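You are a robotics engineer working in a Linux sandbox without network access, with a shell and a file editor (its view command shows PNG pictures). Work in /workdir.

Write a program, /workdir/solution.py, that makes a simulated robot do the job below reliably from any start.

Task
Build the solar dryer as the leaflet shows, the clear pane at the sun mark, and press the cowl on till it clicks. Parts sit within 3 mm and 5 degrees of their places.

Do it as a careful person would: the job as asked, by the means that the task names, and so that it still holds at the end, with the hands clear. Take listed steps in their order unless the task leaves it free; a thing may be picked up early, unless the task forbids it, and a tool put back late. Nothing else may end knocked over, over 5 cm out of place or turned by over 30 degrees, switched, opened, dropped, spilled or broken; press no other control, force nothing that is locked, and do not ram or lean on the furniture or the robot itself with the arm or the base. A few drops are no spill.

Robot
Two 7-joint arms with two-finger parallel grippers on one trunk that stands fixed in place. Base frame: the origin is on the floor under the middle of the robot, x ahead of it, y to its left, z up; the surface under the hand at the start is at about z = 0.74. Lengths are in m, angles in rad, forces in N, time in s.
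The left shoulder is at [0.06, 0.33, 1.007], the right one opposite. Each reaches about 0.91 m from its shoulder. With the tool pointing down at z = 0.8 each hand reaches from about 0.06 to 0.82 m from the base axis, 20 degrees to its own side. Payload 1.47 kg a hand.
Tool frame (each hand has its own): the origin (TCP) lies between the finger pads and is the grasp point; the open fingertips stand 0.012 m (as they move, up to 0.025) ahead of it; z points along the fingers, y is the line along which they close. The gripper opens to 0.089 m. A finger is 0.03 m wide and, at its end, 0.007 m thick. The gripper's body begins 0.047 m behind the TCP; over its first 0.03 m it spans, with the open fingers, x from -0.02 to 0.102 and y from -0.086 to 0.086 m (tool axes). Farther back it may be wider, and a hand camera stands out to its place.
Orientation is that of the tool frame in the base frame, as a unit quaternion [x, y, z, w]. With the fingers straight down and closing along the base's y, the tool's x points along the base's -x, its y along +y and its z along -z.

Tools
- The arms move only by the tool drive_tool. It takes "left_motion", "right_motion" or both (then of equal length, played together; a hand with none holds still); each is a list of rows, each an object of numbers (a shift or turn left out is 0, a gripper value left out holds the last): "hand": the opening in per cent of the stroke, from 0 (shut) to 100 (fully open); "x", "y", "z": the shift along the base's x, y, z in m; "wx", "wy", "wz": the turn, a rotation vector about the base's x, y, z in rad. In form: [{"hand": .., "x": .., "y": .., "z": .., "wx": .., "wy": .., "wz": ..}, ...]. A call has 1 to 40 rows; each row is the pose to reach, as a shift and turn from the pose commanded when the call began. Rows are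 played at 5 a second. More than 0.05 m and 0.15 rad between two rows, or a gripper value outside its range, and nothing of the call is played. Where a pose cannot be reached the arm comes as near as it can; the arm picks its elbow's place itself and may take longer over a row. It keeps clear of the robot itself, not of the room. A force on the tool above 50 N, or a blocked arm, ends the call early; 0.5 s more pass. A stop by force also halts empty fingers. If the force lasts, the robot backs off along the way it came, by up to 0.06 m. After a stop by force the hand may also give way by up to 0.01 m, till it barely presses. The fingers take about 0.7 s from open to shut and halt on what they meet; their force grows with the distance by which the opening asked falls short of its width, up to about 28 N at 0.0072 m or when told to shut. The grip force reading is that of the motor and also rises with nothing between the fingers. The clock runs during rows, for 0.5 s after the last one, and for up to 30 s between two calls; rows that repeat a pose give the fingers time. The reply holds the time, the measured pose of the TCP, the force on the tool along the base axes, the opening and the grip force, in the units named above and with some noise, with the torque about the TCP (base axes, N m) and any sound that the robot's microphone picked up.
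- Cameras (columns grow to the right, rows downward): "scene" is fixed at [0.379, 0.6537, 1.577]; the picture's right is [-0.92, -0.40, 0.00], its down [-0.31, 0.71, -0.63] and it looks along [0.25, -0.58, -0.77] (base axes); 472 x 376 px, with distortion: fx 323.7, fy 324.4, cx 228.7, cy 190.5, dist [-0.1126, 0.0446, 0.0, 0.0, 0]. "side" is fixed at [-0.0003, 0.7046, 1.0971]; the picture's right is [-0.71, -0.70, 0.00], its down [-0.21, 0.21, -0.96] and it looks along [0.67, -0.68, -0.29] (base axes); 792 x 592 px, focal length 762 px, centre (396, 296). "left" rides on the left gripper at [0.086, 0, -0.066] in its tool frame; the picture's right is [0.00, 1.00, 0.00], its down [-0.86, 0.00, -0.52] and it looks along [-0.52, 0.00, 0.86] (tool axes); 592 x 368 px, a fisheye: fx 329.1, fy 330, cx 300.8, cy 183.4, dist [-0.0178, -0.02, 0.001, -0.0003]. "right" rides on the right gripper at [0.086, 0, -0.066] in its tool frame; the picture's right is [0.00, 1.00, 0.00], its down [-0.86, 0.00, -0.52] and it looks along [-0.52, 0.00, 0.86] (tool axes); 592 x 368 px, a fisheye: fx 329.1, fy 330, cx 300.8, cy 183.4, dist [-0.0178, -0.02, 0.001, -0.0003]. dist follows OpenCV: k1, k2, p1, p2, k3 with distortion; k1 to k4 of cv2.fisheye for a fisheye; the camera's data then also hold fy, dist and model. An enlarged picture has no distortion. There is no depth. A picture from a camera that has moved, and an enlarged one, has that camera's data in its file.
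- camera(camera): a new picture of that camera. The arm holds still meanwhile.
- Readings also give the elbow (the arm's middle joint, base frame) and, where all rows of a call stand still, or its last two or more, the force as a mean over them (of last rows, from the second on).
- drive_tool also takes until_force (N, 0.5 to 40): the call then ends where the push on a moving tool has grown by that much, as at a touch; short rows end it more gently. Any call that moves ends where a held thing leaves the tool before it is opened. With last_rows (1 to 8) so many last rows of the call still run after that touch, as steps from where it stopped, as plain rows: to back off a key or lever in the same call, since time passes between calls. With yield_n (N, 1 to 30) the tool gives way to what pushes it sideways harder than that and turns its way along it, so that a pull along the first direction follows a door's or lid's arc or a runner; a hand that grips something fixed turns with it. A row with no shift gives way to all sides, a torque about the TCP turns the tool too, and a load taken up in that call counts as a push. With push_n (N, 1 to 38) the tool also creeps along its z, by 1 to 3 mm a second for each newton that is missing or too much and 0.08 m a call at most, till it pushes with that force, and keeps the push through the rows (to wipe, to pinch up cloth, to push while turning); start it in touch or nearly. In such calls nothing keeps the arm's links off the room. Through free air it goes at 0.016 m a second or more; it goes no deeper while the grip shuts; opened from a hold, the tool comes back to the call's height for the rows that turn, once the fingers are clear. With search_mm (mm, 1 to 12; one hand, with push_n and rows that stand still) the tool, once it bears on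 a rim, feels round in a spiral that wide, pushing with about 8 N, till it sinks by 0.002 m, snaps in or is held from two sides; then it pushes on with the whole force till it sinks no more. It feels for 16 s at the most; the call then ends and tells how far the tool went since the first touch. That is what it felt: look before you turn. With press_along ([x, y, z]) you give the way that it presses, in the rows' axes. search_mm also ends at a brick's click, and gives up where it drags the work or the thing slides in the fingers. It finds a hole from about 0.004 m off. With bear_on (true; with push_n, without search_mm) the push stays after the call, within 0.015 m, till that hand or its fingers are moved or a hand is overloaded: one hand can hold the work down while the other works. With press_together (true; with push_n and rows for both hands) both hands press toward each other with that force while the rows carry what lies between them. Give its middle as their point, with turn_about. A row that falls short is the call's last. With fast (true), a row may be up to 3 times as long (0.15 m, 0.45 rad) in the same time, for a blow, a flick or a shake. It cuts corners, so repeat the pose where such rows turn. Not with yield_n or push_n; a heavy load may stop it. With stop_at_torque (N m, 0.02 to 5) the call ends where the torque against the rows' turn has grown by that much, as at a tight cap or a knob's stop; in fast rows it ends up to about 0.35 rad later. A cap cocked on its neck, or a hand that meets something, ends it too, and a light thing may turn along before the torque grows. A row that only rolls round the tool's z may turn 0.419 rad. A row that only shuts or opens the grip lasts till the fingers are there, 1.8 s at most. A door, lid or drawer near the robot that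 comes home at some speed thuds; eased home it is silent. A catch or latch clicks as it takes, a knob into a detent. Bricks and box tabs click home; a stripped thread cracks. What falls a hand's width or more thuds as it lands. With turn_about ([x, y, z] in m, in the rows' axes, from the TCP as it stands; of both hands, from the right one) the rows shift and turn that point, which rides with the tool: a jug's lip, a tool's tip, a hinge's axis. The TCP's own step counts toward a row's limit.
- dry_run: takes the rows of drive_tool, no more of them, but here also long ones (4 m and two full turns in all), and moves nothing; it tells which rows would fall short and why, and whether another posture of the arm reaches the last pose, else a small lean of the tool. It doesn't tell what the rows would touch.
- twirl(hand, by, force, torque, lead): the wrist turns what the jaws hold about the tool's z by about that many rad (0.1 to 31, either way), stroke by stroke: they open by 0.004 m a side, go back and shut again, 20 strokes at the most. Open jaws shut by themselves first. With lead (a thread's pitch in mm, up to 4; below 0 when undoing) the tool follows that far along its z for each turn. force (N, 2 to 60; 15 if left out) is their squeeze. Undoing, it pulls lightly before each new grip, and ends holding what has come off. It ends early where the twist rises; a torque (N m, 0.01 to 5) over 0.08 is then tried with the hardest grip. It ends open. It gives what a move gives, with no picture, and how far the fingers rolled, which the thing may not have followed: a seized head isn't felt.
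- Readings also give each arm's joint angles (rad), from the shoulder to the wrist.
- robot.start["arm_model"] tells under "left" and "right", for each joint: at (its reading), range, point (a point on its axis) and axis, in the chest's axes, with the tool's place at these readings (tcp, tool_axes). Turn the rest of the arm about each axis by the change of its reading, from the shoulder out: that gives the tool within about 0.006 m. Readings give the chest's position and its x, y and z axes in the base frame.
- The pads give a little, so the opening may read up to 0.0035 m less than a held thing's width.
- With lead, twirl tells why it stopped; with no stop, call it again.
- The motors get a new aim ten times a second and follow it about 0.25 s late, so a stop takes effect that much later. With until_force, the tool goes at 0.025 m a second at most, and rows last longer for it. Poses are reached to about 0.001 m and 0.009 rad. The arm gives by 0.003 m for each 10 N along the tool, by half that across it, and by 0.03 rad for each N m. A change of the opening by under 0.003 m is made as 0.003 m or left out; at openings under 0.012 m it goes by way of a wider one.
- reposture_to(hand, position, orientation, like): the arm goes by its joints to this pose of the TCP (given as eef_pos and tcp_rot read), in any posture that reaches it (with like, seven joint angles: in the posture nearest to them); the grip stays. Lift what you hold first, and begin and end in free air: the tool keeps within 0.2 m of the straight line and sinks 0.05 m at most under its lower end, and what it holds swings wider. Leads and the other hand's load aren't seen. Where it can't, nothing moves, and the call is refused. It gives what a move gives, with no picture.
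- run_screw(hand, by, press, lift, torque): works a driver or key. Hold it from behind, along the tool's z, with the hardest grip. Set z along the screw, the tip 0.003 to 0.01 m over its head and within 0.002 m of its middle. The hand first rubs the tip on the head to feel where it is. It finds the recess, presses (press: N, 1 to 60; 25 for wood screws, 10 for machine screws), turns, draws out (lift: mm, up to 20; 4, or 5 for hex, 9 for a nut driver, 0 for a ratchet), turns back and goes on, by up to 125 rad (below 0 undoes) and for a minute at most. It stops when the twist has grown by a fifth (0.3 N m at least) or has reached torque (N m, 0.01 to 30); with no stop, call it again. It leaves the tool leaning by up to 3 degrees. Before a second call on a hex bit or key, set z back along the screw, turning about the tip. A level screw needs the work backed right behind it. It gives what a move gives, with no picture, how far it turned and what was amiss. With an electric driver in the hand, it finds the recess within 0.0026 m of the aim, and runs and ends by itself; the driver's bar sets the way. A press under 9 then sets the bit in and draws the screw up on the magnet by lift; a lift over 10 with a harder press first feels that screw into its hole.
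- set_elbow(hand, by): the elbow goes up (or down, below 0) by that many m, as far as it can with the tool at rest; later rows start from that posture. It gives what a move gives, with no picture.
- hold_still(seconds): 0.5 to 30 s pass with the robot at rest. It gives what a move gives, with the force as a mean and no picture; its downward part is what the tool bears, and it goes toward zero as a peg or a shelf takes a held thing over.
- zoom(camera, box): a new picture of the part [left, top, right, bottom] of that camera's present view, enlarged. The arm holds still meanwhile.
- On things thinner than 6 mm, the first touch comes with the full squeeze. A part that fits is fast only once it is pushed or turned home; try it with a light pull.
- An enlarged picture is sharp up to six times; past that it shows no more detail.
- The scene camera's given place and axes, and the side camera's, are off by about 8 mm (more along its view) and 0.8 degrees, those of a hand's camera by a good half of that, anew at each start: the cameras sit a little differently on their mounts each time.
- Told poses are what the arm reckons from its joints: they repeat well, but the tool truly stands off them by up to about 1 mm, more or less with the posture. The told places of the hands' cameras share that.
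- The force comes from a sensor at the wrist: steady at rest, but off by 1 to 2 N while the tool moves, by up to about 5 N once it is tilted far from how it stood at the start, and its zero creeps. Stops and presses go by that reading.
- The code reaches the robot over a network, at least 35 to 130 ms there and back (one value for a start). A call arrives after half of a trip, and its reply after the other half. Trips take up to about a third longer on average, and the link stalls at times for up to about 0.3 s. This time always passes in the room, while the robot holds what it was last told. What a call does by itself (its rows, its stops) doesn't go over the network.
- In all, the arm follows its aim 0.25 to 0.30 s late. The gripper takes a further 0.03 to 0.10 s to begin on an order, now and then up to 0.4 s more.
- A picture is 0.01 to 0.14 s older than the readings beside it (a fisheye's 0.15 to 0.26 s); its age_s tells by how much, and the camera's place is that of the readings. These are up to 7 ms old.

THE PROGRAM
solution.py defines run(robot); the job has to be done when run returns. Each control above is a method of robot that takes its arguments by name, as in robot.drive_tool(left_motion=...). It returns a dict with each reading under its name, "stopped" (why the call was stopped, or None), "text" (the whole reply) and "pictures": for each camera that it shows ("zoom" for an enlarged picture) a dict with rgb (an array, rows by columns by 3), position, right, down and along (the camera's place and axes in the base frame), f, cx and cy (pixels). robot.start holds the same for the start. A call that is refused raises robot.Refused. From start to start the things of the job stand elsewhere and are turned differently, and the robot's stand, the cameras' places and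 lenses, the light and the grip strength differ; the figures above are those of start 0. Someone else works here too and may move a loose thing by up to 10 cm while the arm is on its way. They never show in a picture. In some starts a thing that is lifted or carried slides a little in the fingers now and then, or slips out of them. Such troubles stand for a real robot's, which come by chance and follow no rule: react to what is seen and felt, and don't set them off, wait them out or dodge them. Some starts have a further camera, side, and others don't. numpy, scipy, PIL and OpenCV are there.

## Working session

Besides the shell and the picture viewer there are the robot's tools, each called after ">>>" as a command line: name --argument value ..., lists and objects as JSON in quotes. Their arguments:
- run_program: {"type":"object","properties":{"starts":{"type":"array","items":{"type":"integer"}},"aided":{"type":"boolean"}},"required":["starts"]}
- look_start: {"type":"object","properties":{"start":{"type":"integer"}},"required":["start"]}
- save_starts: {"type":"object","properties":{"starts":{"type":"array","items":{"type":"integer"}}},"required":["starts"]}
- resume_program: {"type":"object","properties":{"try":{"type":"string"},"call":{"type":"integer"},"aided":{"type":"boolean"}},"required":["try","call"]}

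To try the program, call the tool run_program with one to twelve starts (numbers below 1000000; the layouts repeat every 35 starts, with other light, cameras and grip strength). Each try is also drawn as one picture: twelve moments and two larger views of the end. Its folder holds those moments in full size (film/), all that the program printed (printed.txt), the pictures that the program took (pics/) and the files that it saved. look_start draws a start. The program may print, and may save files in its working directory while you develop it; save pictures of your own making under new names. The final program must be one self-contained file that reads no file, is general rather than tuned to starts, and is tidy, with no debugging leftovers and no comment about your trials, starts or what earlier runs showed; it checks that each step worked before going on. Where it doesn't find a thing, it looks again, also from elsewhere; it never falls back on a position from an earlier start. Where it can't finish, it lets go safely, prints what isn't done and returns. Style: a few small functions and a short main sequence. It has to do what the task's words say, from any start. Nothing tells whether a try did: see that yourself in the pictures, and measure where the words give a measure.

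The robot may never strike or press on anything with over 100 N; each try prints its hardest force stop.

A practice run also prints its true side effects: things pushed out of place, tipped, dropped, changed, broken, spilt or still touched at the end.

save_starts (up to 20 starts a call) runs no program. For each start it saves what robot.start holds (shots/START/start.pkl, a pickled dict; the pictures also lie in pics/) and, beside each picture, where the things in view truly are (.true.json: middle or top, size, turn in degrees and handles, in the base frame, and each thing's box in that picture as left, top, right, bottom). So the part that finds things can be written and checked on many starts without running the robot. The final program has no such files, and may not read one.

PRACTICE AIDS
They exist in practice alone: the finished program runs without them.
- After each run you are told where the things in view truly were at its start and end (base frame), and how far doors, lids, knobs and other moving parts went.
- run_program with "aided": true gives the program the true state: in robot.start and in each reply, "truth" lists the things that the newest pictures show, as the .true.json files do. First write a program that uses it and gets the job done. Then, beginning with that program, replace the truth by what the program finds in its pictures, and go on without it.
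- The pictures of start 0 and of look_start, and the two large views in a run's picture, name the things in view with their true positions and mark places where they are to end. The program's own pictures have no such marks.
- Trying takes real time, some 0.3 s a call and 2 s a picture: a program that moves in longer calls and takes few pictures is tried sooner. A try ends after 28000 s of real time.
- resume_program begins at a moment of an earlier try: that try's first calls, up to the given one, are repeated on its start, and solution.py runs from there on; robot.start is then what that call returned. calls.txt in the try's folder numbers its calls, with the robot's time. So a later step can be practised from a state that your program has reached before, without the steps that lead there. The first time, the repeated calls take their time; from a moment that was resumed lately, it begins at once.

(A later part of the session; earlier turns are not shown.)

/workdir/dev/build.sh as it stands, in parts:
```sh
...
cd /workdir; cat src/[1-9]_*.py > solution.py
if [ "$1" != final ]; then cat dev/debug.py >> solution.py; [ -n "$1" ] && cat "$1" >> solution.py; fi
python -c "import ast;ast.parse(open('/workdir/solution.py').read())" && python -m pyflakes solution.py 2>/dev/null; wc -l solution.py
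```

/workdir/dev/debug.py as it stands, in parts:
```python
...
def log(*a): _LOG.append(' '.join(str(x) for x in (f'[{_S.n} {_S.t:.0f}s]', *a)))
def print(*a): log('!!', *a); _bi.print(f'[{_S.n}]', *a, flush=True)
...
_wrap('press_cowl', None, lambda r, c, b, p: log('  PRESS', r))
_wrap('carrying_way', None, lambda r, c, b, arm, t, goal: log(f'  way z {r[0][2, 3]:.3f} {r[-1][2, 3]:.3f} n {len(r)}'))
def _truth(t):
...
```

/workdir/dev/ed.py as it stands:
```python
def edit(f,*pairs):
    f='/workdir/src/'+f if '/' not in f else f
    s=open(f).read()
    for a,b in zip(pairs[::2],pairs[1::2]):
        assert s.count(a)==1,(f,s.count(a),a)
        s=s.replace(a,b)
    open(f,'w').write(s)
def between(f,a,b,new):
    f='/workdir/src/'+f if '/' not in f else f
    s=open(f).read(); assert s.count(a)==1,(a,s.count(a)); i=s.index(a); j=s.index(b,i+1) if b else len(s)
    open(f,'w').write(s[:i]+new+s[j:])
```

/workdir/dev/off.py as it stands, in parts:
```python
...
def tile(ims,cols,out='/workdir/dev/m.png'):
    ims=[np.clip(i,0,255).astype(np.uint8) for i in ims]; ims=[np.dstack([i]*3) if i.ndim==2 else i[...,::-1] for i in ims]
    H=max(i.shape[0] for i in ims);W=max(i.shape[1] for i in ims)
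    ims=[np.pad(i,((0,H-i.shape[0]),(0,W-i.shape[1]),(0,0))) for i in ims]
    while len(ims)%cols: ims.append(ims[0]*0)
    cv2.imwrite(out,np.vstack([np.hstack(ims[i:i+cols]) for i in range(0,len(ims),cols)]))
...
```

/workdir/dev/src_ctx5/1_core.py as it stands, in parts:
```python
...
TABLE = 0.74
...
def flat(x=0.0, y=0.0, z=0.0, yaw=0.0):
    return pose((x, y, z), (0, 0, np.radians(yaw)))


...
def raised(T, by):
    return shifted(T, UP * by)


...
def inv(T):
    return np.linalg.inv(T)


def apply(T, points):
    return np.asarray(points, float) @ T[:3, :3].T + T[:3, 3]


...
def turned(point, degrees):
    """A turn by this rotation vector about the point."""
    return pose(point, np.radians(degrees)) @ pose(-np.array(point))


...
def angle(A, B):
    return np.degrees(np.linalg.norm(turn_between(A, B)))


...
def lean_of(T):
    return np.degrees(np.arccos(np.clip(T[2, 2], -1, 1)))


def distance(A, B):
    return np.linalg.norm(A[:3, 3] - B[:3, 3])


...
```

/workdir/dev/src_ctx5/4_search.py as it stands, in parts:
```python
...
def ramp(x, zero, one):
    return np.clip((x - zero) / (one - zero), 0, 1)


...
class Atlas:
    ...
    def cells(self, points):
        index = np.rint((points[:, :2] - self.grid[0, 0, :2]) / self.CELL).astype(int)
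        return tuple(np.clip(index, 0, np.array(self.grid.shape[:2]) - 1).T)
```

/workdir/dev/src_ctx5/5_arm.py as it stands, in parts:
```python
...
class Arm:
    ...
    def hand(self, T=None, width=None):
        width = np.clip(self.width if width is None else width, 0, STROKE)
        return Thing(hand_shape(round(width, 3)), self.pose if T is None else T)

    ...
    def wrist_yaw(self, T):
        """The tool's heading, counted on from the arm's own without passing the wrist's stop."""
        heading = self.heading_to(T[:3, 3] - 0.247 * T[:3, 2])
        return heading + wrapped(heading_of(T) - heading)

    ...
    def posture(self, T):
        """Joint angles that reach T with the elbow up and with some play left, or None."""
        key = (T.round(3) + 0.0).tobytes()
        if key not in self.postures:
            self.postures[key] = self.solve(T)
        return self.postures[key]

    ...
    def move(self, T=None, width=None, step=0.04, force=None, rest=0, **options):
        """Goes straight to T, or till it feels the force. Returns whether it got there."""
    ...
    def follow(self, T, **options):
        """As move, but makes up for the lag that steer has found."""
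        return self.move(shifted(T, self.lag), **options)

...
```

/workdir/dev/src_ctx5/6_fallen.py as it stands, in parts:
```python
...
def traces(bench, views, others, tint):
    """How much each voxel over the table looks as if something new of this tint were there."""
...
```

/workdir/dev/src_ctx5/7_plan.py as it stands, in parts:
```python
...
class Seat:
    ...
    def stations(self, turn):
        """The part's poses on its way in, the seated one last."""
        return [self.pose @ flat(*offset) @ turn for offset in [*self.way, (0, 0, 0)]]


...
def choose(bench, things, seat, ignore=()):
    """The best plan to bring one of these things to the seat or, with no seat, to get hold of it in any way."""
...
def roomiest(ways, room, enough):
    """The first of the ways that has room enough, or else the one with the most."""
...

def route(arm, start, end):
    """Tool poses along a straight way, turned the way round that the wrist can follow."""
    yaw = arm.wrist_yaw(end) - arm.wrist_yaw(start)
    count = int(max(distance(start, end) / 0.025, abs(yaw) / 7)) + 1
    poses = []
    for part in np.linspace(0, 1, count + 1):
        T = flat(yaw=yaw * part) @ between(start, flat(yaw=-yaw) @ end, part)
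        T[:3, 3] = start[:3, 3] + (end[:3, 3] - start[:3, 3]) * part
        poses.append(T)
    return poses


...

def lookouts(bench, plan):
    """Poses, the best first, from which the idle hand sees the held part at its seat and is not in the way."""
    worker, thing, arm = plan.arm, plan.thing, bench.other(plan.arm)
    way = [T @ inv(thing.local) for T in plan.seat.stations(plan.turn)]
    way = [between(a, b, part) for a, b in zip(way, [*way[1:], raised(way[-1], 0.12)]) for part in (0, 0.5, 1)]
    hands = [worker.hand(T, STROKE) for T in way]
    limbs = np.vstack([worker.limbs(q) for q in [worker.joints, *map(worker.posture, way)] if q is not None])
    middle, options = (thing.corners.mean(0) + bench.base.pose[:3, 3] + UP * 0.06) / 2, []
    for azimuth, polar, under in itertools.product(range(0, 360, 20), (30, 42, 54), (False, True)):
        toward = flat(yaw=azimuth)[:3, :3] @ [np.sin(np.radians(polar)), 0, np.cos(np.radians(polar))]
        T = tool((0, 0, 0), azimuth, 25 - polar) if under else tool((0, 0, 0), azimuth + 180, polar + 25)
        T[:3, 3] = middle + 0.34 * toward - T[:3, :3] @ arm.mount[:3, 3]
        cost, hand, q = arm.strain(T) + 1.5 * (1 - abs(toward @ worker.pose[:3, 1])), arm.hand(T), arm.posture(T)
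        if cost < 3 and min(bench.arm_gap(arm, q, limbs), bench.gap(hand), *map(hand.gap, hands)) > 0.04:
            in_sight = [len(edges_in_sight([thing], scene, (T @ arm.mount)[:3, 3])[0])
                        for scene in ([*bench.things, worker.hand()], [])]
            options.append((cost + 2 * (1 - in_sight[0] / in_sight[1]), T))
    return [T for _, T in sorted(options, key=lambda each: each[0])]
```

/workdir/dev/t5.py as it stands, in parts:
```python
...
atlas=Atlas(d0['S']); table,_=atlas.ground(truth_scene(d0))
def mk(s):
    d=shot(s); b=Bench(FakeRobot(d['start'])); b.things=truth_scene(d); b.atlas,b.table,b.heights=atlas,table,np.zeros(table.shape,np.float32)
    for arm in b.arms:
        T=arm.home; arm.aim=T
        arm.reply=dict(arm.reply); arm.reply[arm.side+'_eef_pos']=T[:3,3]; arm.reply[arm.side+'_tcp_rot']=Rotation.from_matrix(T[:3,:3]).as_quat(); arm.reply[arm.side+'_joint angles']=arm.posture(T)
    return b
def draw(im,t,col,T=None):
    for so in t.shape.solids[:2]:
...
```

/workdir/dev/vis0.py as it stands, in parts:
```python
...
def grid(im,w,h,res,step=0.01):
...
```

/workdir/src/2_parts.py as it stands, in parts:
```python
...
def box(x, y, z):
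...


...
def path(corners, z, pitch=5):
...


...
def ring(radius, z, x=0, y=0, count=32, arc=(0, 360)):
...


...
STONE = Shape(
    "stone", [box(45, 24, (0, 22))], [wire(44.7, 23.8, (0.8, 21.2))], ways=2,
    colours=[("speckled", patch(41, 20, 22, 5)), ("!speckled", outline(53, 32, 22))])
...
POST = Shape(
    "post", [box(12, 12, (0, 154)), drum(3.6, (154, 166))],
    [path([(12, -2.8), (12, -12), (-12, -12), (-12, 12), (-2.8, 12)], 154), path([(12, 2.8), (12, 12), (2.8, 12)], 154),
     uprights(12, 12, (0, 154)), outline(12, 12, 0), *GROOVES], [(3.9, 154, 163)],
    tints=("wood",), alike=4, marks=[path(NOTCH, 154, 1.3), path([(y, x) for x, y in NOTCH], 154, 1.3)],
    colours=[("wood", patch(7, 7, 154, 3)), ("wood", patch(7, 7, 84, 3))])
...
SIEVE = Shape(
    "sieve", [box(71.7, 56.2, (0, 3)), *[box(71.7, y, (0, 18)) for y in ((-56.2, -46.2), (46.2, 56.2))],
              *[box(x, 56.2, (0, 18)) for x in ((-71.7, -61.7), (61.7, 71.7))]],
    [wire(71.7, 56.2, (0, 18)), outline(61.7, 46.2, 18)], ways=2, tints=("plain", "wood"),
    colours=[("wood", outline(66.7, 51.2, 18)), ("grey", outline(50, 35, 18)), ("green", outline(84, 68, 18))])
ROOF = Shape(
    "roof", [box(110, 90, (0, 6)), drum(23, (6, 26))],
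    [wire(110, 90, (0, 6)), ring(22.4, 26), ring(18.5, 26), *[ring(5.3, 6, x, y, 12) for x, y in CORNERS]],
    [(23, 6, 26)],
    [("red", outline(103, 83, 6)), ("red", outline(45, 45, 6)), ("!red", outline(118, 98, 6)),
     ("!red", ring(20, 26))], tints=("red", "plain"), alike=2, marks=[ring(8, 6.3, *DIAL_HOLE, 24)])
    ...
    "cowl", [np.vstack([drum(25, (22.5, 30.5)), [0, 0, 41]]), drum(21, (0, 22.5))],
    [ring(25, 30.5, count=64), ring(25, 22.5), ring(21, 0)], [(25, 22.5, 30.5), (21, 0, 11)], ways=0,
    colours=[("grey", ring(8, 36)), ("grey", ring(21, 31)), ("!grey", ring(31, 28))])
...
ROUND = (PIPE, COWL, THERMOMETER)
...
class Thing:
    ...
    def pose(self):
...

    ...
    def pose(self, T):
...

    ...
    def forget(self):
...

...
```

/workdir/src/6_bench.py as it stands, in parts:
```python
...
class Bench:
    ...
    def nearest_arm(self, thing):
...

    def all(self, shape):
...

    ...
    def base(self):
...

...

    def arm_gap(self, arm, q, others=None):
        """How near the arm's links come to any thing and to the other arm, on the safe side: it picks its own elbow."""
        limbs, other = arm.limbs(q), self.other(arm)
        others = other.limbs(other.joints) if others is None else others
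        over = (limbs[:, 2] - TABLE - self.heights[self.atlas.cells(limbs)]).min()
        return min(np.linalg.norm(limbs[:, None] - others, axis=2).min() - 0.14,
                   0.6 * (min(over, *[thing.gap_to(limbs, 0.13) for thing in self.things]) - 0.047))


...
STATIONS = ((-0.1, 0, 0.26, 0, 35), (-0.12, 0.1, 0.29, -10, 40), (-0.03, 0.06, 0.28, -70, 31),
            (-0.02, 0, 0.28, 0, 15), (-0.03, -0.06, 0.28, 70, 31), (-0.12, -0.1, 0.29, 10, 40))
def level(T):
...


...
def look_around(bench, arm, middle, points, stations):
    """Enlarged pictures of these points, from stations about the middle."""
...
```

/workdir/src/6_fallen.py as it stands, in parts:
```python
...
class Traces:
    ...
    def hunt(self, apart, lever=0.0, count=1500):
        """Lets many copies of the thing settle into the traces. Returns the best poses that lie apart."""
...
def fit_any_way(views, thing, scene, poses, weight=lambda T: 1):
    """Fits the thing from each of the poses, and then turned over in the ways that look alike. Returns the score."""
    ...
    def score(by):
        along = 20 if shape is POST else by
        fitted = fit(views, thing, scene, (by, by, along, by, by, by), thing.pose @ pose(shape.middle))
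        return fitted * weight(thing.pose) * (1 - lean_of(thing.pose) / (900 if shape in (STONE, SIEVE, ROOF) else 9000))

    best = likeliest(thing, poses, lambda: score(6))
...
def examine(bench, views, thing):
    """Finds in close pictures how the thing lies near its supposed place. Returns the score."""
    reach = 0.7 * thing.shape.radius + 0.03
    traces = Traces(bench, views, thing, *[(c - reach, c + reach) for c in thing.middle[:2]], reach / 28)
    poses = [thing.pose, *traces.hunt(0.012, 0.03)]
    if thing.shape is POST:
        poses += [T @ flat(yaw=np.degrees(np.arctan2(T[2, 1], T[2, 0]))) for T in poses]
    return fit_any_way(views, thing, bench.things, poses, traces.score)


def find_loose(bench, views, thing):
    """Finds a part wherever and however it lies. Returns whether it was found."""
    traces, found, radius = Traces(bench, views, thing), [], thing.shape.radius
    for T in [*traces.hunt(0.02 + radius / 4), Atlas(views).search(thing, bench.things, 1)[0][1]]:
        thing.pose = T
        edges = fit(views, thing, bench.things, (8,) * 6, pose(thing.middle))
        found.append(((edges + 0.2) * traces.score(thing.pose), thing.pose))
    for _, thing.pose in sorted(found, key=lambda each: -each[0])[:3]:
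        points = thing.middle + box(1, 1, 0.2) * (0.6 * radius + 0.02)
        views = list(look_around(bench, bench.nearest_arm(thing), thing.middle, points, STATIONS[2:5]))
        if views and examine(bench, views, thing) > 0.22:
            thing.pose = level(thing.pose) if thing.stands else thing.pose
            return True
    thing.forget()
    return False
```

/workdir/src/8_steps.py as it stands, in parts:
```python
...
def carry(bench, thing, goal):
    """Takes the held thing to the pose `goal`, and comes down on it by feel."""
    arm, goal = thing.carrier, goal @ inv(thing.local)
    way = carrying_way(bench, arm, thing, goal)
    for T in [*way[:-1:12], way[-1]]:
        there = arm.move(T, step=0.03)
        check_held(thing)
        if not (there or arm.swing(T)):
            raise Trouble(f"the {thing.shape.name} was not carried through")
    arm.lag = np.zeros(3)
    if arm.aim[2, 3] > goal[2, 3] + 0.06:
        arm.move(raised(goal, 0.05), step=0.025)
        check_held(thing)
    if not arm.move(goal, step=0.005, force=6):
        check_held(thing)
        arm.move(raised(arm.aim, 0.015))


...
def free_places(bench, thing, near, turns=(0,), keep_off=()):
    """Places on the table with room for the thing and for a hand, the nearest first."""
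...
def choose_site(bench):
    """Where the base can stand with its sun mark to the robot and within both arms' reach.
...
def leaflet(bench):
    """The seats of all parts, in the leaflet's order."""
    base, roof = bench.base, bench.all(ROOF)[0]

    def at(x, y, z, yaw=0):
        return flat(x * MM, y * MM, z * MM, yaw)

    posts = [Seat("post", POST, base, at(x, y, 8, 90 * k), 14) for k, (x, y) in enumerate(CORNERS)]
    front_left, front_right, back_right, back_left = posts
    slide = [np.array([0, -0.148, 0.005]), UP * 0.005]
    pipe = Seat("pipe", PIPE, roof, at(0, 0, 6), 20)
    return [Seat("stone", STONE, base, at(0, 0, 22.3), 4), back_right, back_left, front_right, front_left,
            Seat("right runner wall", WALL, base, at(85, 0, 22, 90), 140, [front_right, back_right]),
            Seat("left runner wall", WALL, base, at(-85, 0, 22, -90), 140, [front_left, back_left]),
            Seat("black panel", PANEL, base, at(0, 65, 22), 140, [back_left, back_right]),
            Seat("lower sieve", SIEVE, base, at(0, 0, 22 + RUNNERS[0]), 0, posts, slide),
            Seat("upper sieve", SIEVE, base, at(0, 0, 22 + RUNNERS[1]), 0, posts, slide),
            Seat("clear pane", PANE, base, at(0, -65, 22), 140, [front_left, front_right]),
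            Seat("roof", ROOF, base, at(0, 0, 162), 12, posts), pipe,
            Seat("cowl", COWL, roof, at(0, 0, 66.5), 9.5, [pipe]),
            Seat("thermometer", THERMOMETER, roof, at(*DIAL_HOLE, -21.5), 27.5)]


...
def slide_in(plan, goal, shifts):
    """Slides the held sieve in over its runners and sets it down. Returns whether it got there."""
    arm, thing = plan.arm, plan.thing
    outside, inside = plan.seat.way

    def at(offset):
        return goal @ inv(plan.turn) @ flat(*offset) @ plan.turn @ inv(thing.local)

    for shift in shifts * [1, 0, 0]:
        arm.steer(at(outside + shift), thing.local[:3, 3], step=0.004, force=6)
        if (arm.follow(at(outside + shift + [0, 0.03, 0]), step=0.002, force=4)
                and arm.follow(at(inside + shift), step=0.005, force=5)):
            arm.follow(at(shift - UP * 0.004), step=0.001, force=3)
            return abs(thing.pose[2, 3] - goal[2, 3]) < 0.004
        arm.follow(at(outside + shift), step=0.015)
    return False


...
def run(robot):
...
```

```bash
cd /workdir && python - <<'E'
import sys; sys.path.insert(0,'dev')
from ed import *
edit('6_fallen.py','''    poses = [thing.pose, *traces.hunt(0.012, 0.03)]
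    if thing.shape is POST:
        poses += [T @ flat(yaw=np.degrees(np.arctan2(T[2, 1], T[2, 0]))) for T in poses]
    return fit_any_way(views, thing, bench.things, poses, traces.score)
''','''    poses = [*traces.hunt(0.012, 0.03), thing.pose]
    if thing.shape is POST:
        poses += [T @ flat(yaw=np.degrees(np.arctan2(T[2, 1], T[2, 0]))) for T in poses]
    if thing.shape in ROUND:
        poses += [flat(*apply(poses[0], thing.shape.middle), yaw) @ turned((0, 0, 0), (lean, 0, 0)) @ pose(-thing.shape.middle)
                  for lean, yaw in [(0, 0), (180, 0), *itertools.product((60, 90, 157), range(0, 360, 30))]]
    return fit_any_way(views, thing, bench.things, poses, traces.score)
''','''        return fitted * weight(thing.pose) * (1 - lean_of(thing.pose) / (900 if shape in (STONE, SIEVE, ROOF) else 9000))
''','''        above = ramp(apply(thing.pose, shape.points)[:, 2].min() - TABLE, -0.015, -0.002)
        upright = 1 - lean_of(thing.pose) / (900 if shape in (STONE, SIEVE, ROOF) else 9000)
        return fitted * weight(thing.pose) * above * upright
''')
edit('2_parts.py','''[ring(25, 30.5, count=64), ring(25, 22.5), ring(21, 0)]''','''[ring(25, 30.5, count=64), ring(25, 22.5), ring(21, 0), ring(18, 0)]''')
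E
ls runs | wc -l; grep -h "FOUND" runs/01[89]*/log.txt runs/020*/log.txt | head -60; for r in runs/01[89]* runs/020*; do n=$(grep -c FOUND $r/log.txt); [ $n -gt 0 ] && echo $r $n; done
```

```text
53
[352 628s]   FOUND sieve True [446. 146. 747.] lean 179 yaw -76 truth [445. 146. 749.] tilt 0 yaw -76.0
[185 320s]   FOUND post True [ 584. -131.  830.] lean 1 yaw 90 truth [ 584. -129.  831.] tilt 0 yaw 90.0
[575 1025s]   FOUND roof False [-0.  0. 13.] lean 0 yaw 0 truth [ 711. -304.  753.] tilt 0 yaw 86.0
[599 1070s]   FOUND roof False [-0.  0. 13.] lean 0 yaw 0 truth [ 711. -304.  753.] tilt 0 yaw 86.0
[629 1127s]   FOUND roof True [ 708. -351.  734.] lean 180 yaw 86 truth [ 711. -304.  753.] tilt 0 yaw 86.0
[124 237s]   FOUND stone True [455. 393. 751.] lean 0 yaw -112 truth [457. 396. 751.] tilt 0 yaw -112.0
[249 454s]   FOUND post True [652. 407. 827.] lean 7 yaw 1 truth [653. 398. 829.] tilt 0 yaw 2.0
[525 932s]   FOUND cowl True [ 615. -523.  757.] lean 155 yaw 177 truth [ 614. -523.  760.] tilt 153 yaw 68.0
[594 1080s]   FOUND thermometer True [ 558. -476.  758.] lean 93 yaw -80 truth [ 545. -482.  759.] tilt 90 yaw -80.0
[617 1128s]   FOUND thermometer True [ 557. -478.  772.] lean 92 yaw -80 truth [ 545. -482.  759.] tilt 90 yaw -80.0
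[640 1182s]   FOUND thermometer True [ 557. -476.  772.] lean 92 yaw -80 truth [ 545. -482.  759.] tilt 90 yaw -80.0
[663 1256s]   FOUND thermometer True [ 547. -481.  764.] lean 91 yaw -80 truth [ 545. -482.  759.] tilt 90 yaw -80.0
[686 1316s]   FOUND thermometer True [ 547. -479.  765.] lean 91 yaw -80 truth [ 545. -482.  759.] tilt 90 yaw -80.0
[709 1382s]   FOUND thermometer True [ 557. -476.  764.] lean 92 yaw -80 truth [ 545. -482.  759.] tilt 90 yaw -80.0
[733 1435s]   FOUND thermometer True [ 540. -462.  758.] lean 92 yaw 9 truth [ 545. -482.  759.] tilt 90 yaw -80.0
[756 1489s]   FOUND thermometer True [ 557. -477.  767.] lean 92 yaw -80 truth [ 545. -482.  759.] tilt 90 yaw -80.0
[785 1559s]   FOUND thermometer True [ 752. -245.  766.] lean 90 yaw 177 truth [ 545. -482.  759.] tilt 90 yaw -80.0
[809 1614s]   FOUND thermometer True [ 557. -477.  772.] lean 92 yaw -80 truth [ 545. -482.  759.] tilt 90 yaw -80.0
[832 1674s]   FOUND thermometer True [ 558. -482.  764.] lean 92 yaw -80 truth [ 545. -482.  759.] tilt 90 yaw -80.0
[855 1734s]   FOUND thermometer True [ 557. -478.  770.] lean 92 yaw -80 truth [ 545. -482.  759.] tilt 90 yaw -80.0
[878 1788s]   FOUND thermometer True [ 558. -482.  762.] lean 93 yaw -80 truth [ 545. -482.  759.] tilt 90 yaw -80.0
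[901 1848s]   FOUND thermometer True [ 558. -479.  765.] lean 93 yaw -80 truth [ 545. -482.  759.] tilt 90 yaw -80.0
[924 1909s]   FOUND thermometer True [ 546. -479.  781.] lean 91 yaw -86 truth [ 545. -482.  759.] tilt 90 yaw -80.0
[947 1964s]   FOUND thermometer True [ 547. -478.  768.] lean 91 yaw -80 truth [ 545. -482.  759.] tilt 90 yaw -80.0
[971 2026s]   FOUND thermometer True [ 558. -479.  766.] lean 93 yaw -80 truth [ 545. -482.  759.] tilt 90 yaw -80.0
[994 2084s]   FOUND thermometer True [ 558. -480.  767.] lean 92 yaw -80 truth [ 545. -482.  759.] tilt 90 yaw -80.0
[1017 2134s]   FOUND thermometer True [ 557. -476.  763.] lean 92 yaw -80 truth [ 545. -482.  759.] tilt 90 yaw -80.0
[1040 2189s]   FOUND thermometer True [ 557. -477.  771.] lean 92 yaw -80 truth [ 545. -482.  759.] tilt 90 yaw -80.0
[1063 2258s]   FOUND thermometer True [ 557. -479.  769.] lean 92 yaw -80 truth [ 545. -482.  759.] tilt 90 yaw -80.0
[1092 2336s]   FOUND thermometer True [ 557. -477.  768.] lean 92 yaw -80 truth [ 545. -482.  759.] tilt 90 yaw -80.0
[1115 2385s]   FOUND thermometer True [ 557. -477.  773.] lean 92 yaw -80 truth [ 545. -482.  759.] tilt 90 yaw -80.0
[1139 2449s]   FOUND thermometer True [ 557. -477.  770.] lean 92 yaw -80 truth [ 545. -482.  759.] tilt 90 yaw -80.0
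[1168 2544s]   FOUND thermometer True [ 557. -478.  768.] lean 92 yaw -80 truth [ 545. -482.  759.] tilt 90 yaw -80.0
[1191 2594s]   FOUND thermometer True [ 557. -476.  772.] lean 93 yaw -80 truth [ 545. -482.  759.] tilt 90 yaw -80.0
[1214 2658s]   FOUND thermometer True [ 557. -477.  767.] lean 92 yaw -80 truth [ 545. -482.  759.] tilt 90 yaw -80.0
[1237 2719s]   FOUND thermometer True [ 558. -482.  761.] lean 93 yaw -81 truth [ 545. -482.  759.] tilt 90 yaw -80.0
[1260 2777s]   FOUND thermometer True [ 557. -476.  768.] lean 92 yaw -80 truth [ 545. -482.  759.] tilt 90 yaw -80.0
[1283 2846s]   FOUND thermometer True [ 558. -481.  760.] lean 93 yaw -80 truth [ 545. -482.  759.] tilt 90 yaw -80.0
[1307 2899s]   FOUND thermometer True [ 557. -477.  765.] lean 92 yaw -80 truth [ 545. -482.  759.] tilt 90 yaw -80.0
[1330 2958s]   FOUND thermometer True [792. 113. 792.] lean 89 yaw 87 truth [ 545. -482.  759.] tilt 90 yaw -80.0
[47 93s]   FOUND thermometer True [ 541. -423.  760.] lean 179 yaw 0 truth [ 536. -423.  765.] tilt 163 yaw 111.0
[526 945s]   FOUND roof True [ 915. -381.  753.] lean 0 yaw 85 truth [ 914. -381.  753.] tilt 0 yaw 85.0
[653 1169s]   FOUND cowl True [ 919. -103.  771.] lean 94 yaw 18 truth [ 819. -434.  760.] tilt 153 yaw -33.0
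[683 1236s]   FOUND cowl True [ 825. -433.  768.] lean 159 yaw -89 truth [ 821. -433.  760.] tilt 153 yaw -33.0
[60 147s]   FOUND thermometer True [642. 243. 878.] lean 92 yaw -6 truth [ 475. -338.  760.] tilt 180 yaw 23.0
[384 684s]   FOUND runner wall False [-0. 10. 68.] lean 0 yaw 0 truth [ 520. -119.  830.] tilt 0 yaw -180.0
[415 743s]   FOUND runner wall True [686. 147. 751.] lean 92 yaw -5 truth [677.  65. 752.] tilt 90 yaw -6.0
[102 182s]   FOUND thermometer True [ 881. -414.  775.] lean 95 yaw -87 truth [  626. -1039.    19.] tilt 90 yaw 6.0
[613 1092s]   FOUND thermometer True [ 881. -408.  768.] lean 89 yaw 1 truth [  626. -1039.    19.] tilt 90 yaw 6.0
[637 1141s]   FOUND thermometer True [ 842. -416.  760.] lean 71 yaw 92 truth [  626. -1039.    19.] tilt 90 yaw 6.0
[661 1194s]   FOUND thermometer True [ 881. -414.  774.] lean 95 yaw -87 truth [  626. -1039.    19.] tilt 90 yaw 6.0
[685 1250s]   FOUND thermometer True [ 880. -408.  772.] lean 89 yaw 1 truth [  626. -1039.    19.] tilt 90 yaw 6.0
[709 1302s]   FOUND thermometer True [ 882. -413.  762.] lean 95 yaw -87 truth [  626. -1039.    19.] tilt 90 yaw 6.0
runs/019_start2 1
runs/019_start6 4
runs/020_start0 2
runs/020_start1 33
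runs/020_start11 1
runs/020_start5 3
runs/020_start6 3
runs/020_start8 6
```

```bash
cd /workdir && grep -n "fit#.*best" runs/020_start1/log.txt | head -20; grep -n "fit#.*best\|FOUND" runs/020_start11/log.txt | head -5;  grep -n "fit#.*best\|FOUND" runs/020_start5/log.txt | tail -12; (time M=2 python dev/t11.py 020_start1:359,420,467 020_start6:60 019_start6:342) 2>&1 | tail
```

```text
26:[60 110s]     fit#61.. best stone 0.47 d= -5.5 -0.3 0.8 -0.1 0.2 -0.0
31:[68 118s]     fit#68.. best stone 0.51 d= 0.3 -0.2 0.4 -0.0 -0.5 -0.0
57:[104 181s]     fit#89.. best post 0.64 d= -0.4 0.5 0.2 0.4 0.1 0.2
79:[137 235s]     fit#106.. best post 0.62 d= -0.9 0.6 -2.1 1.4 0.4 0.3
103:[170 289s]     fit#123.. best post 0.78 d= 0.3 0.7 -0.2 -0.1 0.1 0.1
125:[203 338s]     fit#140.. best post 0.66 d= -0.1 0.4 -0.1 0.3 0.1 0.2
151:[235 392s]     fit#159.. best runner wall 0.78 d= 0.3 0.7 0.1 0.0 -0.1 0.2
175:[264 449s]     fit#178.. best runner wall 0.72 d= 0.3 -1.8 0.0 -0.4 -0.0 0.3
199:[297 507s]     fit#197.. best black panel 0.83 d= -0.3 0.7 -0.1 0.1 0.1 0.3
224:[328 566s]     fit#216.. best sieve 0.83 d= 0.4 -0.4 -1.2 0.0 0.2 0.1
247:[359 624s]     fit#235.. best sieve 0.85 d= -0.5 0.4 -0.2 0.3 0.1 0.3
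271:[392 683s]     fit#254.. best clear pane 0.63 d= -1.4 -0.4 0.4 -0.1 0.5 0.8
296:[423 744s]     fit#275.. best roof 0.64 d= 0.2 0.3 -5.1 0.2 -0.0 0.2
316:[454 802s]     fit#291.. best pipe 0.56 d= -0.4 0.2 1.2 -0.2 -0.0 0.0
355:[519 912s]     fit#320.. best cowl 0.33 d= 8.2 22.2 23.6 87.6 8.2 -4.6
356:[525 932s]     fit#359.. best cowl 0.45 d= -1.7 2.4 2.2 -1.5 -14.0 137.3
368:[538 971s]     fit#400.. best cowl 0.66 d= -0.7 0.9 -1.0 -2.9 0.8 -0.0
378:[554 1000s]     fit#406.. best cowl 0.54 d= -1.0 0.7 -0.3 0.0 0.2 0.1
394:[594 1080s]     fit#420.. best thermometer 0.40 d= -28.6 13.8 48.5 135.4 56.5 109.6
408:[617 1128s]     fit#467.. best thermometer 0.44 d= 32.1 4.7 32.3 91.3 -0.0 -81.0
14:[47 93s]     fit#60.. best thermometer 0.54 d= -4.0 7.5 10.8 3.6 -11.0 107.5
15:[47 93s]   FOUND thermometer True [ 541. -423.  760.] lean 179 yaw 0 truth [ 536. -423.  765.] tilt 163 yaw 111.0
59:[126 243s]     fit#124.. best stone 0.60 d= -0.1 0.4 0.6 0.1 0.2 -0.1
81:[157 297s]     fit#141.. best post 0.76 d= 0.2 -0.8 1.9 -0.1 -0.1 0.3
103:[191 348s]     fit#158.. best post 0.73 d= -0.4 0.3 0.4 -0.1 0.2 -0.2
355:[526 945s]   FOUND roof True [ 915. -381.  753.] lean 0 yaw 85 truth [ 914. -381.  753.] tilt 0 yaw 85.0
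395:[567 1020s]     fit#338.. best roof 0.57 d= -0.6 -0.5 1.1 0.1 -0.1 0.3
415:[598 1073s]     fit#354.. best pipe 0.64 d= -0.3 0.5 0.8 -0.1 0.0 0.1
442:[653 1169s]     fit#374.. best cowl 0.38 d= 1.5 25.5 31.0 94.2 12.8 18.2
443:[653 1169s]   FOUND cowl True [ 919. -103.  771.] lean 94 yaw 18 truth [ 819. -434.  760.] tilt 153 yaw -33.0
457:[677 1217s]     fit#421.. best cowl 0.32 d= 2.6 27.0 28.6 97.4 2.4 10.2
458:[683 1236s]     fit#460.. best cowl 0.47 d= 14.7 -12.1 38.0 145.9 -35.2 -165.1
459:[683 1236s]   FOUND cowl True [ 825. -433.  768.] lean 159 yaw -89 truth [ 821. -433.  760.] tilt 153 yaw -33.0
470:[697 1271s]     fit#501.. best cowl 0.62 d= 0.1 -2.1 7.8 -6.0 1.3 -0.1
480:[713 1303s]     fit#507.. best cowl 0.60 d= 0.7 -0.1 -0.2 0.1 -1.3 -0.0
503:[756 1382s]     fit#525.. best thermometer 0.56 d= 1.2 0.3 -3.2 0.4 -0.9 0.0
509:[763 1391s]     fit#533.. best thermometer 0.60 d= -0.3 -0.1 0.4 -0.1 0.3 -0.0
020_start1 359 cowl    close 0.36 e=0.45 [ 612. -521.  753.] -> [ 615. -523.  757.] lean 154 yaw 152 12s
020_start1 420 thermometer    close 0.27 e=0.42 [ 544. -476.  755.] -> [ 547. -482.  764.] lean 88 yaw -76 13s
020_start1 467 thermometer    close 0.29 e=0.46 [ 545. -479.  776.] -> [ 548. -481.  759.] lean 91 yaw -80 13s
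020_start6 60 thermometer    close 0.30 e=0.37 [ 474. -341.  752.] -> [ 475. -341.  761.] lean 174 yaw 23 13s
019_start6 342 roof survey 0.39*0.93 [ 712. -304.  744.] 0.36*0.93 [ 712. -304.  744.] 0.23*0.76 [ 715. -256.  752.] 8s

real	1m1.519s
user	1m33.147s
sys	0m1.834s
```

```bash
cd /workdir && grep -h "MOUNT\|way z" runs/020_start7/log.txt | paste - - | cut -c1-120; grep -h -B6 "slipped\|askew" runs/020_start*/log.txt runs/019*/log.txt runs/018*/log.txt | grep "way z\|slipped\|askew\|drawn" | cut -c1-100
```

```text
[41 64s] MOUNT stone	[50 96s]   way z 0.949 0.949 n 20
[71 129s] MOUNT post	[89 158s]   way z 1.042 1.042 n 31
[110 200s] MOUNT post	[124 225s]   way z 1.216 0.981 n 21
[143 260s] MOUNT post	[154 278s]   way z 1.116 1.038 n 23
[175 317s] MOUNT post	[186 336s]   way z 1.066 1.066 n 23
[208 375s] MOUNT right runner wall	[220 400s]   way z 1.066 1.107 n 18
[241 446s] MOUNT left runner wall	[253 467s]   way z 1.081 1.081 n 6
[273 505s] MOUNT black panel	[285 527s]   way z 1.081 1.081 n 14
[303 563s] MOUNT lower sieve	[313 586s]   way z 0.973 0.973 n 12
[345 649s] MOUNT upper sieve	[357 671s]   way z 0.971 0.971 n 6
[378 710s] MOUNT clear pane	[390 731s]   way z 1.085 1.085 n 13
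[410 772s] MOUNT roof	[420 791s]   way z 1.000 1.000 n 13
[437 824s] MOUNT pipe	[448 847s]   way z 1.027 1.027 n 15
[469 880s] MOUNT cowl	[480 902s]   way z 1.001 1.052 n 21
[506 952s] MOUNT thermometer	[519 980s]   way z 1.048 1.048 n 16
[92 185s]   way z 0.899 0.899 n 24
[93 187s] !! Trying again: the stone slipped out.
[488 860s]   way z 1.002 1.053 n 17
[489 863s] !! Trying again: the cowl slipped out.
[495 892s]   way z 0.952 0.952 n 16
[496 894s] !! Trying again: the roof slipped out.
[621 1113s]   way z 1.052 1.052 n 15
[623 1119s] !! Trying again: the cowl slipped out.
[344 616s]   drawn load 0.90
[344 616s]   way z 1.080 1.080 n 9
[345 618s] !! Trying again: the runner wall slipped out.
[69 134s]   way z 0.895 0.895 n 12
[71 137s] !! Trying again: the thermometer slipped out.
[321 576s]   way z 0.998 0.998 n 10
[322 578s] !! Trying again: the sieve slipped out.
[150 259s]   drawn load 0.90
[150 259s]   way z 1.091 1.023 n 21
[155 270s] !! Trying again: the post slipped out.
[544 972s]   way z 1.001 1.001 n 28
[545 975s] !! Trying again: the roof slipped out.
[448 833s]   way z 1.027 1.027 n 15
[449 836s] !! Trying again: the pipe slipped out.
[209 367s]   drawn load 0.40
[209 367s]   way z 1.093 1.093 n 24
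[216 384s] !! Trying again: the post slipped out.
```

```bash
cd /workdir; cat dev/t5.py; ls shots
```

```text
exec(open('/workdir/dev/off.py').read())
# offline planning on the truth of all saved starts
d0=loadrun(RUNS[1]); eyes=pickle.load(open('/workdir/dev/eyes.pkl','rb'))
for v in d0['S']: v.hands=[Thing(hand_shape(STROKE),vtcp(v))]
for h,a in d0['arms'].items(): a.eye_error=eyes[RUNS[1],h]
atlas=Atlas(d0['S']); table,_=atlas.ground(truth_scene(d0))
def mk(s):
    d=shot(s); b=Bench(FakeRobot(d['start'])); b.things=truth_scene(d); b.atlas,b.table,b.heights=atlas,table,np.zeros(table.shape,np.float32)
    for arm in b.arms:
        T=arm.home; arm.aim=T
        arm.reply=dict(arm.reply); arm.reply[arm.side+'_eef_pos']=T[:3,3]; arm.reply[arm.side+'_tcp_rot']=Rotation.from_matrix(T[:3,:3]).as_quat(); arm.reply[arm.side+'_joint angles']=arm.posture(T)
    return b
def draw(im,t,col,T=None):
    for so in t.shape.solids[:2]:
        P=apply(t.pose if T is None else T,so.points); uv=np.c_[(0.7-P[:,1])*330,(1.05-P[:,0])*330].astype(np.int32)
        cv2.polylines(im,[cv2.convexHull(uv)],True,col,1)
def planall(b,full=True):
    out=[]; im=np.full((290,480,3),255,np.uint8)
    for t in b.things: draw(im,t,(0,0,0))
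    for _ in range(8):
        site,way,near=choose_site(b)
        if not near: break
        t=near[0]; T=next(free_places(b,t,t.pose[:2,3],(0,45,-45,90),[site,way]))[0]; p=choose(b,[t],on_table(t.shape,T))
        out.append(f'shift {t.shape.name} {distance(T,t.pose)*100:.0f}cm {p and round(p.cost,2)}'); t.pose=T; draw(im,t,(0,160,0))
    draw(im,site,(255,0,0)); draw(im,way,(0,0,255))
    p=choose(b,[b.base],on_table(BASE,site.pose))
    out.append(f'base {show(b.base.pose)[[0,1,5]].round()} -> {show(site.pose)[[0,1,5]].round()} {p and (p.arm.side[0],round(p.cost,2))}'); b.base.pose=site.pose
    seats=leaflet(b)
    for s in seats if full else []:
        things=[t for t in b.all(s.shape) if t not in [e.part for e in seats]]
        p=choose(b,things,s); t=p.thing if p else things[0]
        if not p:
            def mv(b,t,T):
                q=choose(b,[t],on_table(t.shape,T))
                if q: out.append(f'[nearer {q.arm.side[0]}{q.cost:.1f} {show(T)[[0,1,5]].round()}]'); t.pose=T
                return q is not None
            globals()['move_to']=mv
            try: bring_nearer(b,t,s); p=choose(b,things,s)
            except Trouble: pass
        out.append(f'{s.name[:3]}:{p.arm.side[0]}{p.cost:.1f}' if p else f'{s.name}:NONE')
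        t.carrier=s.carrier; t.local=s.local; s.part=t
    return out,im
if __name__=='__main__':
    ims=[]
    for s in map(int,sys.argv[2:]):
        t0=time.time()
        try:
            out,im=planall(mk(s),sys.argv[1]=='1'); cv2.putText(im,str(s),(5,20),0,.7,(0,0,0)); ims.append(im)
        except Exception as e: out=[repr(e)]
        print(s,' '.join(out),f'({time.time()-t0:.0f}s)',flush=True)
    tile(ims,4)
0
1
10
11
12
13
14
15
16
17
18
19
2
3
4
5
6
7
8
9
```

```bash
cd /workdir && python - <<'E'
import sys; sys.path.insert(0,'dev')
from ed import *
between('7_plan.py','def route(arm, start, end):','def lookouts(','''def route(arm, start, end, bend):
    """Tool poses along a way with one bend in its middle, turned the way round that the wrist can follow."""
    yaw = arm.wrist_yaw(end) - arm.wrist_yaw(start)
    count = int(max((distance(start, end) + 2 * np.linalg.norm(bend)) / 0.05, abs(yaw) / 14)) + 1
    poses = []
    for part in np.linspace(0, 1, 2 * count + 1):
        T = flat(yaw=yaw * part) @ between(start, flat(yaw=-yaw) @ end, part)
        T[:3, 3] = start[:3, 3] + (end[:3, 3] - start[:3, 3]) * part + np.r_[bend, 0] * (1 - abs(2 * part - 1))
        poses.append(T)
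    return poses


def stairs(poses, floors):
    """The corners of a way along these poses that steps up, and then down, to stay over their floors."""
    floors = np.maximum(floors[:-1], floors[1:])
    floors = np.minimum(np.maximum.accumulate(floors), np.maximum.accumulate(floors[::-1])[::-1])
    levels = [floors[np.abs(floors - z) < 0.025].max() for z in floors]
    runs = itertools.groupby(range(len(levels)), lambda k: (levels[k], 2 * k < len(levels)))
    return [raised(T, z - T[2, 3]) for (z, _), run in runs for run in [list(run)]
            for T in [*poses[run[0]:run[-1] + 1:12], poses[run[-1] + 1]]]


def carrying_way(bench, arm, thing, goal):
    """Tool poses that lead to above the goal, and keep the held thing well over the table but as low as can be."""
    heights, inland = bench.relief(thing), cv2.erode(bench.table.astype(np.uint8), np.ones((41, 41)))
    body = np.vstack([apply(thing.local, thing.shape.points), arm.hand().shape.points])
    sag, options = 0.04 if thing.shape is SIEVE else 0.02, []
    for bend in itertools.product(np.linspace(-0.18, 0.18, 7), repeat=2):
        poses = route(arm, arm.aim, goal, bend)
        points, places = np.array([apply(T, body) for T in poses]), np.array(poses)[:, :3, 3]
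        floors = places[:, 2] + (TABLE + heights[bench.atlas.cells(points)] + sag - points[..., 2]).max(1)
        floors[-1] = max(floors[-1], goal[2, 3])
        exposure = floors - floors.min() + 0.08 + 0.2 * (1 - inland[bench.atlas.cells(places)])
        options.append((exposure.mean() * np.linalg.norm(np.diff(places, axis=0), axis=1).sum(), poses, floors))

    def room(way):
        postures = [arm.posture(between(A, B, part)) for A, B in zip(way, way[1:]) for part in (0, 0.3, 0.7, 1)]
        return min(0.0 if q is None else bench.arm_gap(arm, q) for q in postures) - 0.001 * sum(q is None for q in postures)

    options.sort(key=lambda each: each[0])
    return roomiest((stairs(poses, np.maximum(floors, floors.min() + more))
                     for more in (0, 0.05, 0.1, 0.17) for _, poses, floors in options[:6]), room, 0.01)


''')
edit('6_bench.py','''    def arm_gap(self''','''    def relief(self, but):
        """How high things stand over each cell of the table, with a margin round them."""
        heights = self.heights
        for points in [apply(thing.pose, solid.points) for thing in self.things if thing is not but
                       for solid in thing.shape.solids]:
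            cover = cv2.convexHull(np.int32(self.atlas.cells(points)).T[:, ::-1].copy())
            heights = np.maximum(heights, cv2.fillConvexPoly(0 * heights, cover, points[:, 2].max() - TABLE))
        return cv2.dilate(heights, np.ones((7, 7)))

    def arm_gap(self''')
edit('4_search.py','''        index = np.rint((points[:, :2] - self.grid[0, 0, :2]) / self.CELL).astype(int)
        return tuple(np.clip(index, 0, np.array(self.grid.shape[:2]) - 1).T)''','''        index = np.rint((points[..., :2] - self.grid[0, 0, :2]) / self.CELL).astype(int)
        return tuple(np.moveaxis(np.clip(index, 0, np.array(self.grid.shape[:2]) - 1), -1, 0))''')
edit('8_steps.py','''    way = carrying_way(bench, arm, thing, goal)
    for T in [*way[:-1:12], way[-1]]:
        there = arm.move(T, step=0.03)
''','''    for T in carrying_way(bench, arm, thing, goal):
        there = distance(T, arm.aim) < 0.001 and angle(T, arm.aim) < 1 or arm.move(T, step=0.03)
''','np.array([0, -0.148, 0.005])','np.array([0, -0.154, 0.005])','outside + shift + [0, 0.03, 0]','outside + shift + [0, 0.036, 0]')
between('6_fallen.py','    for _, thing.pose in sorted(found',None,'''    best, place = 0.2, None
    for _, thing.pose in sorted(found, key=lambda each: -each[0])[:3]:
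        points = thing.middle + box(1, 1, 0.2) * (0.6 * radius + 0.02)
        views = list(look_around(bench, bench.nearest_arm(thing), thing.middle, points, STATIONS[2:5]))
        score = examine(bench, views, thing) if views else 0
        if score > best:
            best, place = score, level(thing.pose) if thing.stands else thing.pose
        if best > 0.29:
            break
    thing.forget()
    thing.pose = thing.pose if place is None else place
    return not thing.lost
''')
edit('dev/debug.py',"log(f'  way z {r[0][2, 3]:.3f} {r[-1][2, 3]:.3f} n {len(r)}')","log('  way', *[(T[:3, 3] * 1000).round().astype(int) for T in r])")
E
cat > dev/t12.py <<'E'
exec(open('/workdir/dev/t5.py').read().split("if __name__")[0])
# offline: carrying ways
def ways(s):
    b=mk(s); im=np.full((290,480,3),255,np.uint8)
    for _ in range(8):
        site,way,near=choose_site(b)
        if not near: break
        t=near[0]; t.pose=next(free_places(b,t,t.pose[:2,3],(0,45,-45,90),[site,way]))[0]
    b.base.pose=site.pose; seats=leaflet(b)
    for t in b.things: draw(im,t,(0,0,0))
    for s in seats:
        things=[t for t in b.all(s.shape) if t not in [e.part for e in seats]]
        p=choose(b,things,s); t=p.thing if p else things[0]
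        if p:
            arm=p.arm; keep=arm.aim; arm.aim=raised(t.pose@p.grip.pose,0.021); t.carrier,t.local=arm,inv(p.grip.pose)
            t0=time.time(); w=carrying_way(b,arm,t,s.stations(p.turn)[0]@p.grip.pose); 
            low=[(apply(T@t.local,t.shape.points)[:,2].min()-TABLE)*1000 for T in w]; arm.aim=keep
            P=np.array([T[:3,3] for T in w]); L=np.linalg.norm(np.diff(P[:,:2],axis=0),axis=1)*1000
            print(f'{s.name:18}',arm.side[0],' '.join(f'{l:.0f}@{h:.0f}' for l,h in zip(L,low) if l>1),'unreach',sum(arm.posture(T) is None for T in w),f'{time.time()-t0:.1f}s')
            cv2.polylines(im,[np.c_[(0.7-P[:,1])*330,(1.05-P[:,0])*330].astype(np.int32)],False,(0,0,255) if arm.sign>0 else (255,0,0),1)
        t.carrier=s.carrier; t.local=s.local; s.part=t
    return im
tile([ways(int(s)) for s in sys.argv[1:]],2)
E
python dev/t12.py 7 5
```

```text
stone              r 74@81 49@96 198@162 25@140 99@65 8@65 4@65 unreach 0 0.3s
post               l 144@65 84@65 267@65 156@65 unreach 0 1.1s
post               l 75@42 249@162 25@122 75@42 7@42 3@42 unreach 0 0.3s
post               l 71@63 262@162 119@63 58@63 34@63 unreach 0 0.3s
post               l 23@42 6@42 48@42 261@162 48@42 unreach 0 0.3s
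right runner wall  r 11@58 49@79 16@147 126@147 70@194 unreach 0 0.3s
black panel        r 21@47 165@182 83@194 105@194 9@194 unreach 0 0.3s
lower sieve        l 49@62 49@70 unreach 0 0.2s
upper sieve        r 126@62 105@62 21@115 unreach 0 0.2s
clear pane         r 97@60 73@72 109@194 unreach 0 0.2s
roof               r 67@194 266@194 unreach 0 1.1s
pipe               l 78@37 19@80 58@96 19@128 39@208 136@208 unreach 0 0.7s
cowl               r 31@24 18@24 179@24 22@84 22@115 22@188 112@194 67@258 unreach 0 0.4s
thermometer        r 172@20 58@20 39@103 58@160 39@188 39@241 unreach 0 1.8s
stone              l 39@87 26@87 24@87 24@146 286@162 24@162 24@146 95@87 unreach 0 1.2s
post               r 160@46 47@46 233@64 unreach 0 0.3s
post               l 112@42 28@42 112@42 28@42 unreach 0 0.3s
post               l 91@59 30@59 97@59 291@64 unreach 0 0.3s
post               l 116@42 283@42 unreach 0 0.3s
right runner wall  l 27@44 11@44 45@44 114@162 227@194 unreach 0 0.3s
left runner wall   l 115@64 16@77 31@77 92@194 unreach 0 0.3s
black panel        l 15@46 106@182 30@182 91@194 unreach 0 0.3s
lower sieve        r 38@40 6@40 46@40 23@88 255@214 unreach 0 0.3s
upper sieve        l 34@58 23@58 216@58 48@121 216@214 unreach 0 0.4s
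clear pane         l 19@64 2@64 44@64 44@73 200@194 unreach 0 0.3s
roof               r 138@20 46@20 90@20 271@194 unreach 0 0.9s
pipe               r 42@208 24@208 280@208 164@208 unreach 0 1.2s
cowl               r 44@20 7@20 112@20 22@160 89@194 22@233 67@258 unreach 0 0.3s
thermometer        r 82@190 20@190 272@190 45@190 23@243 unreach 0 1.4s
```

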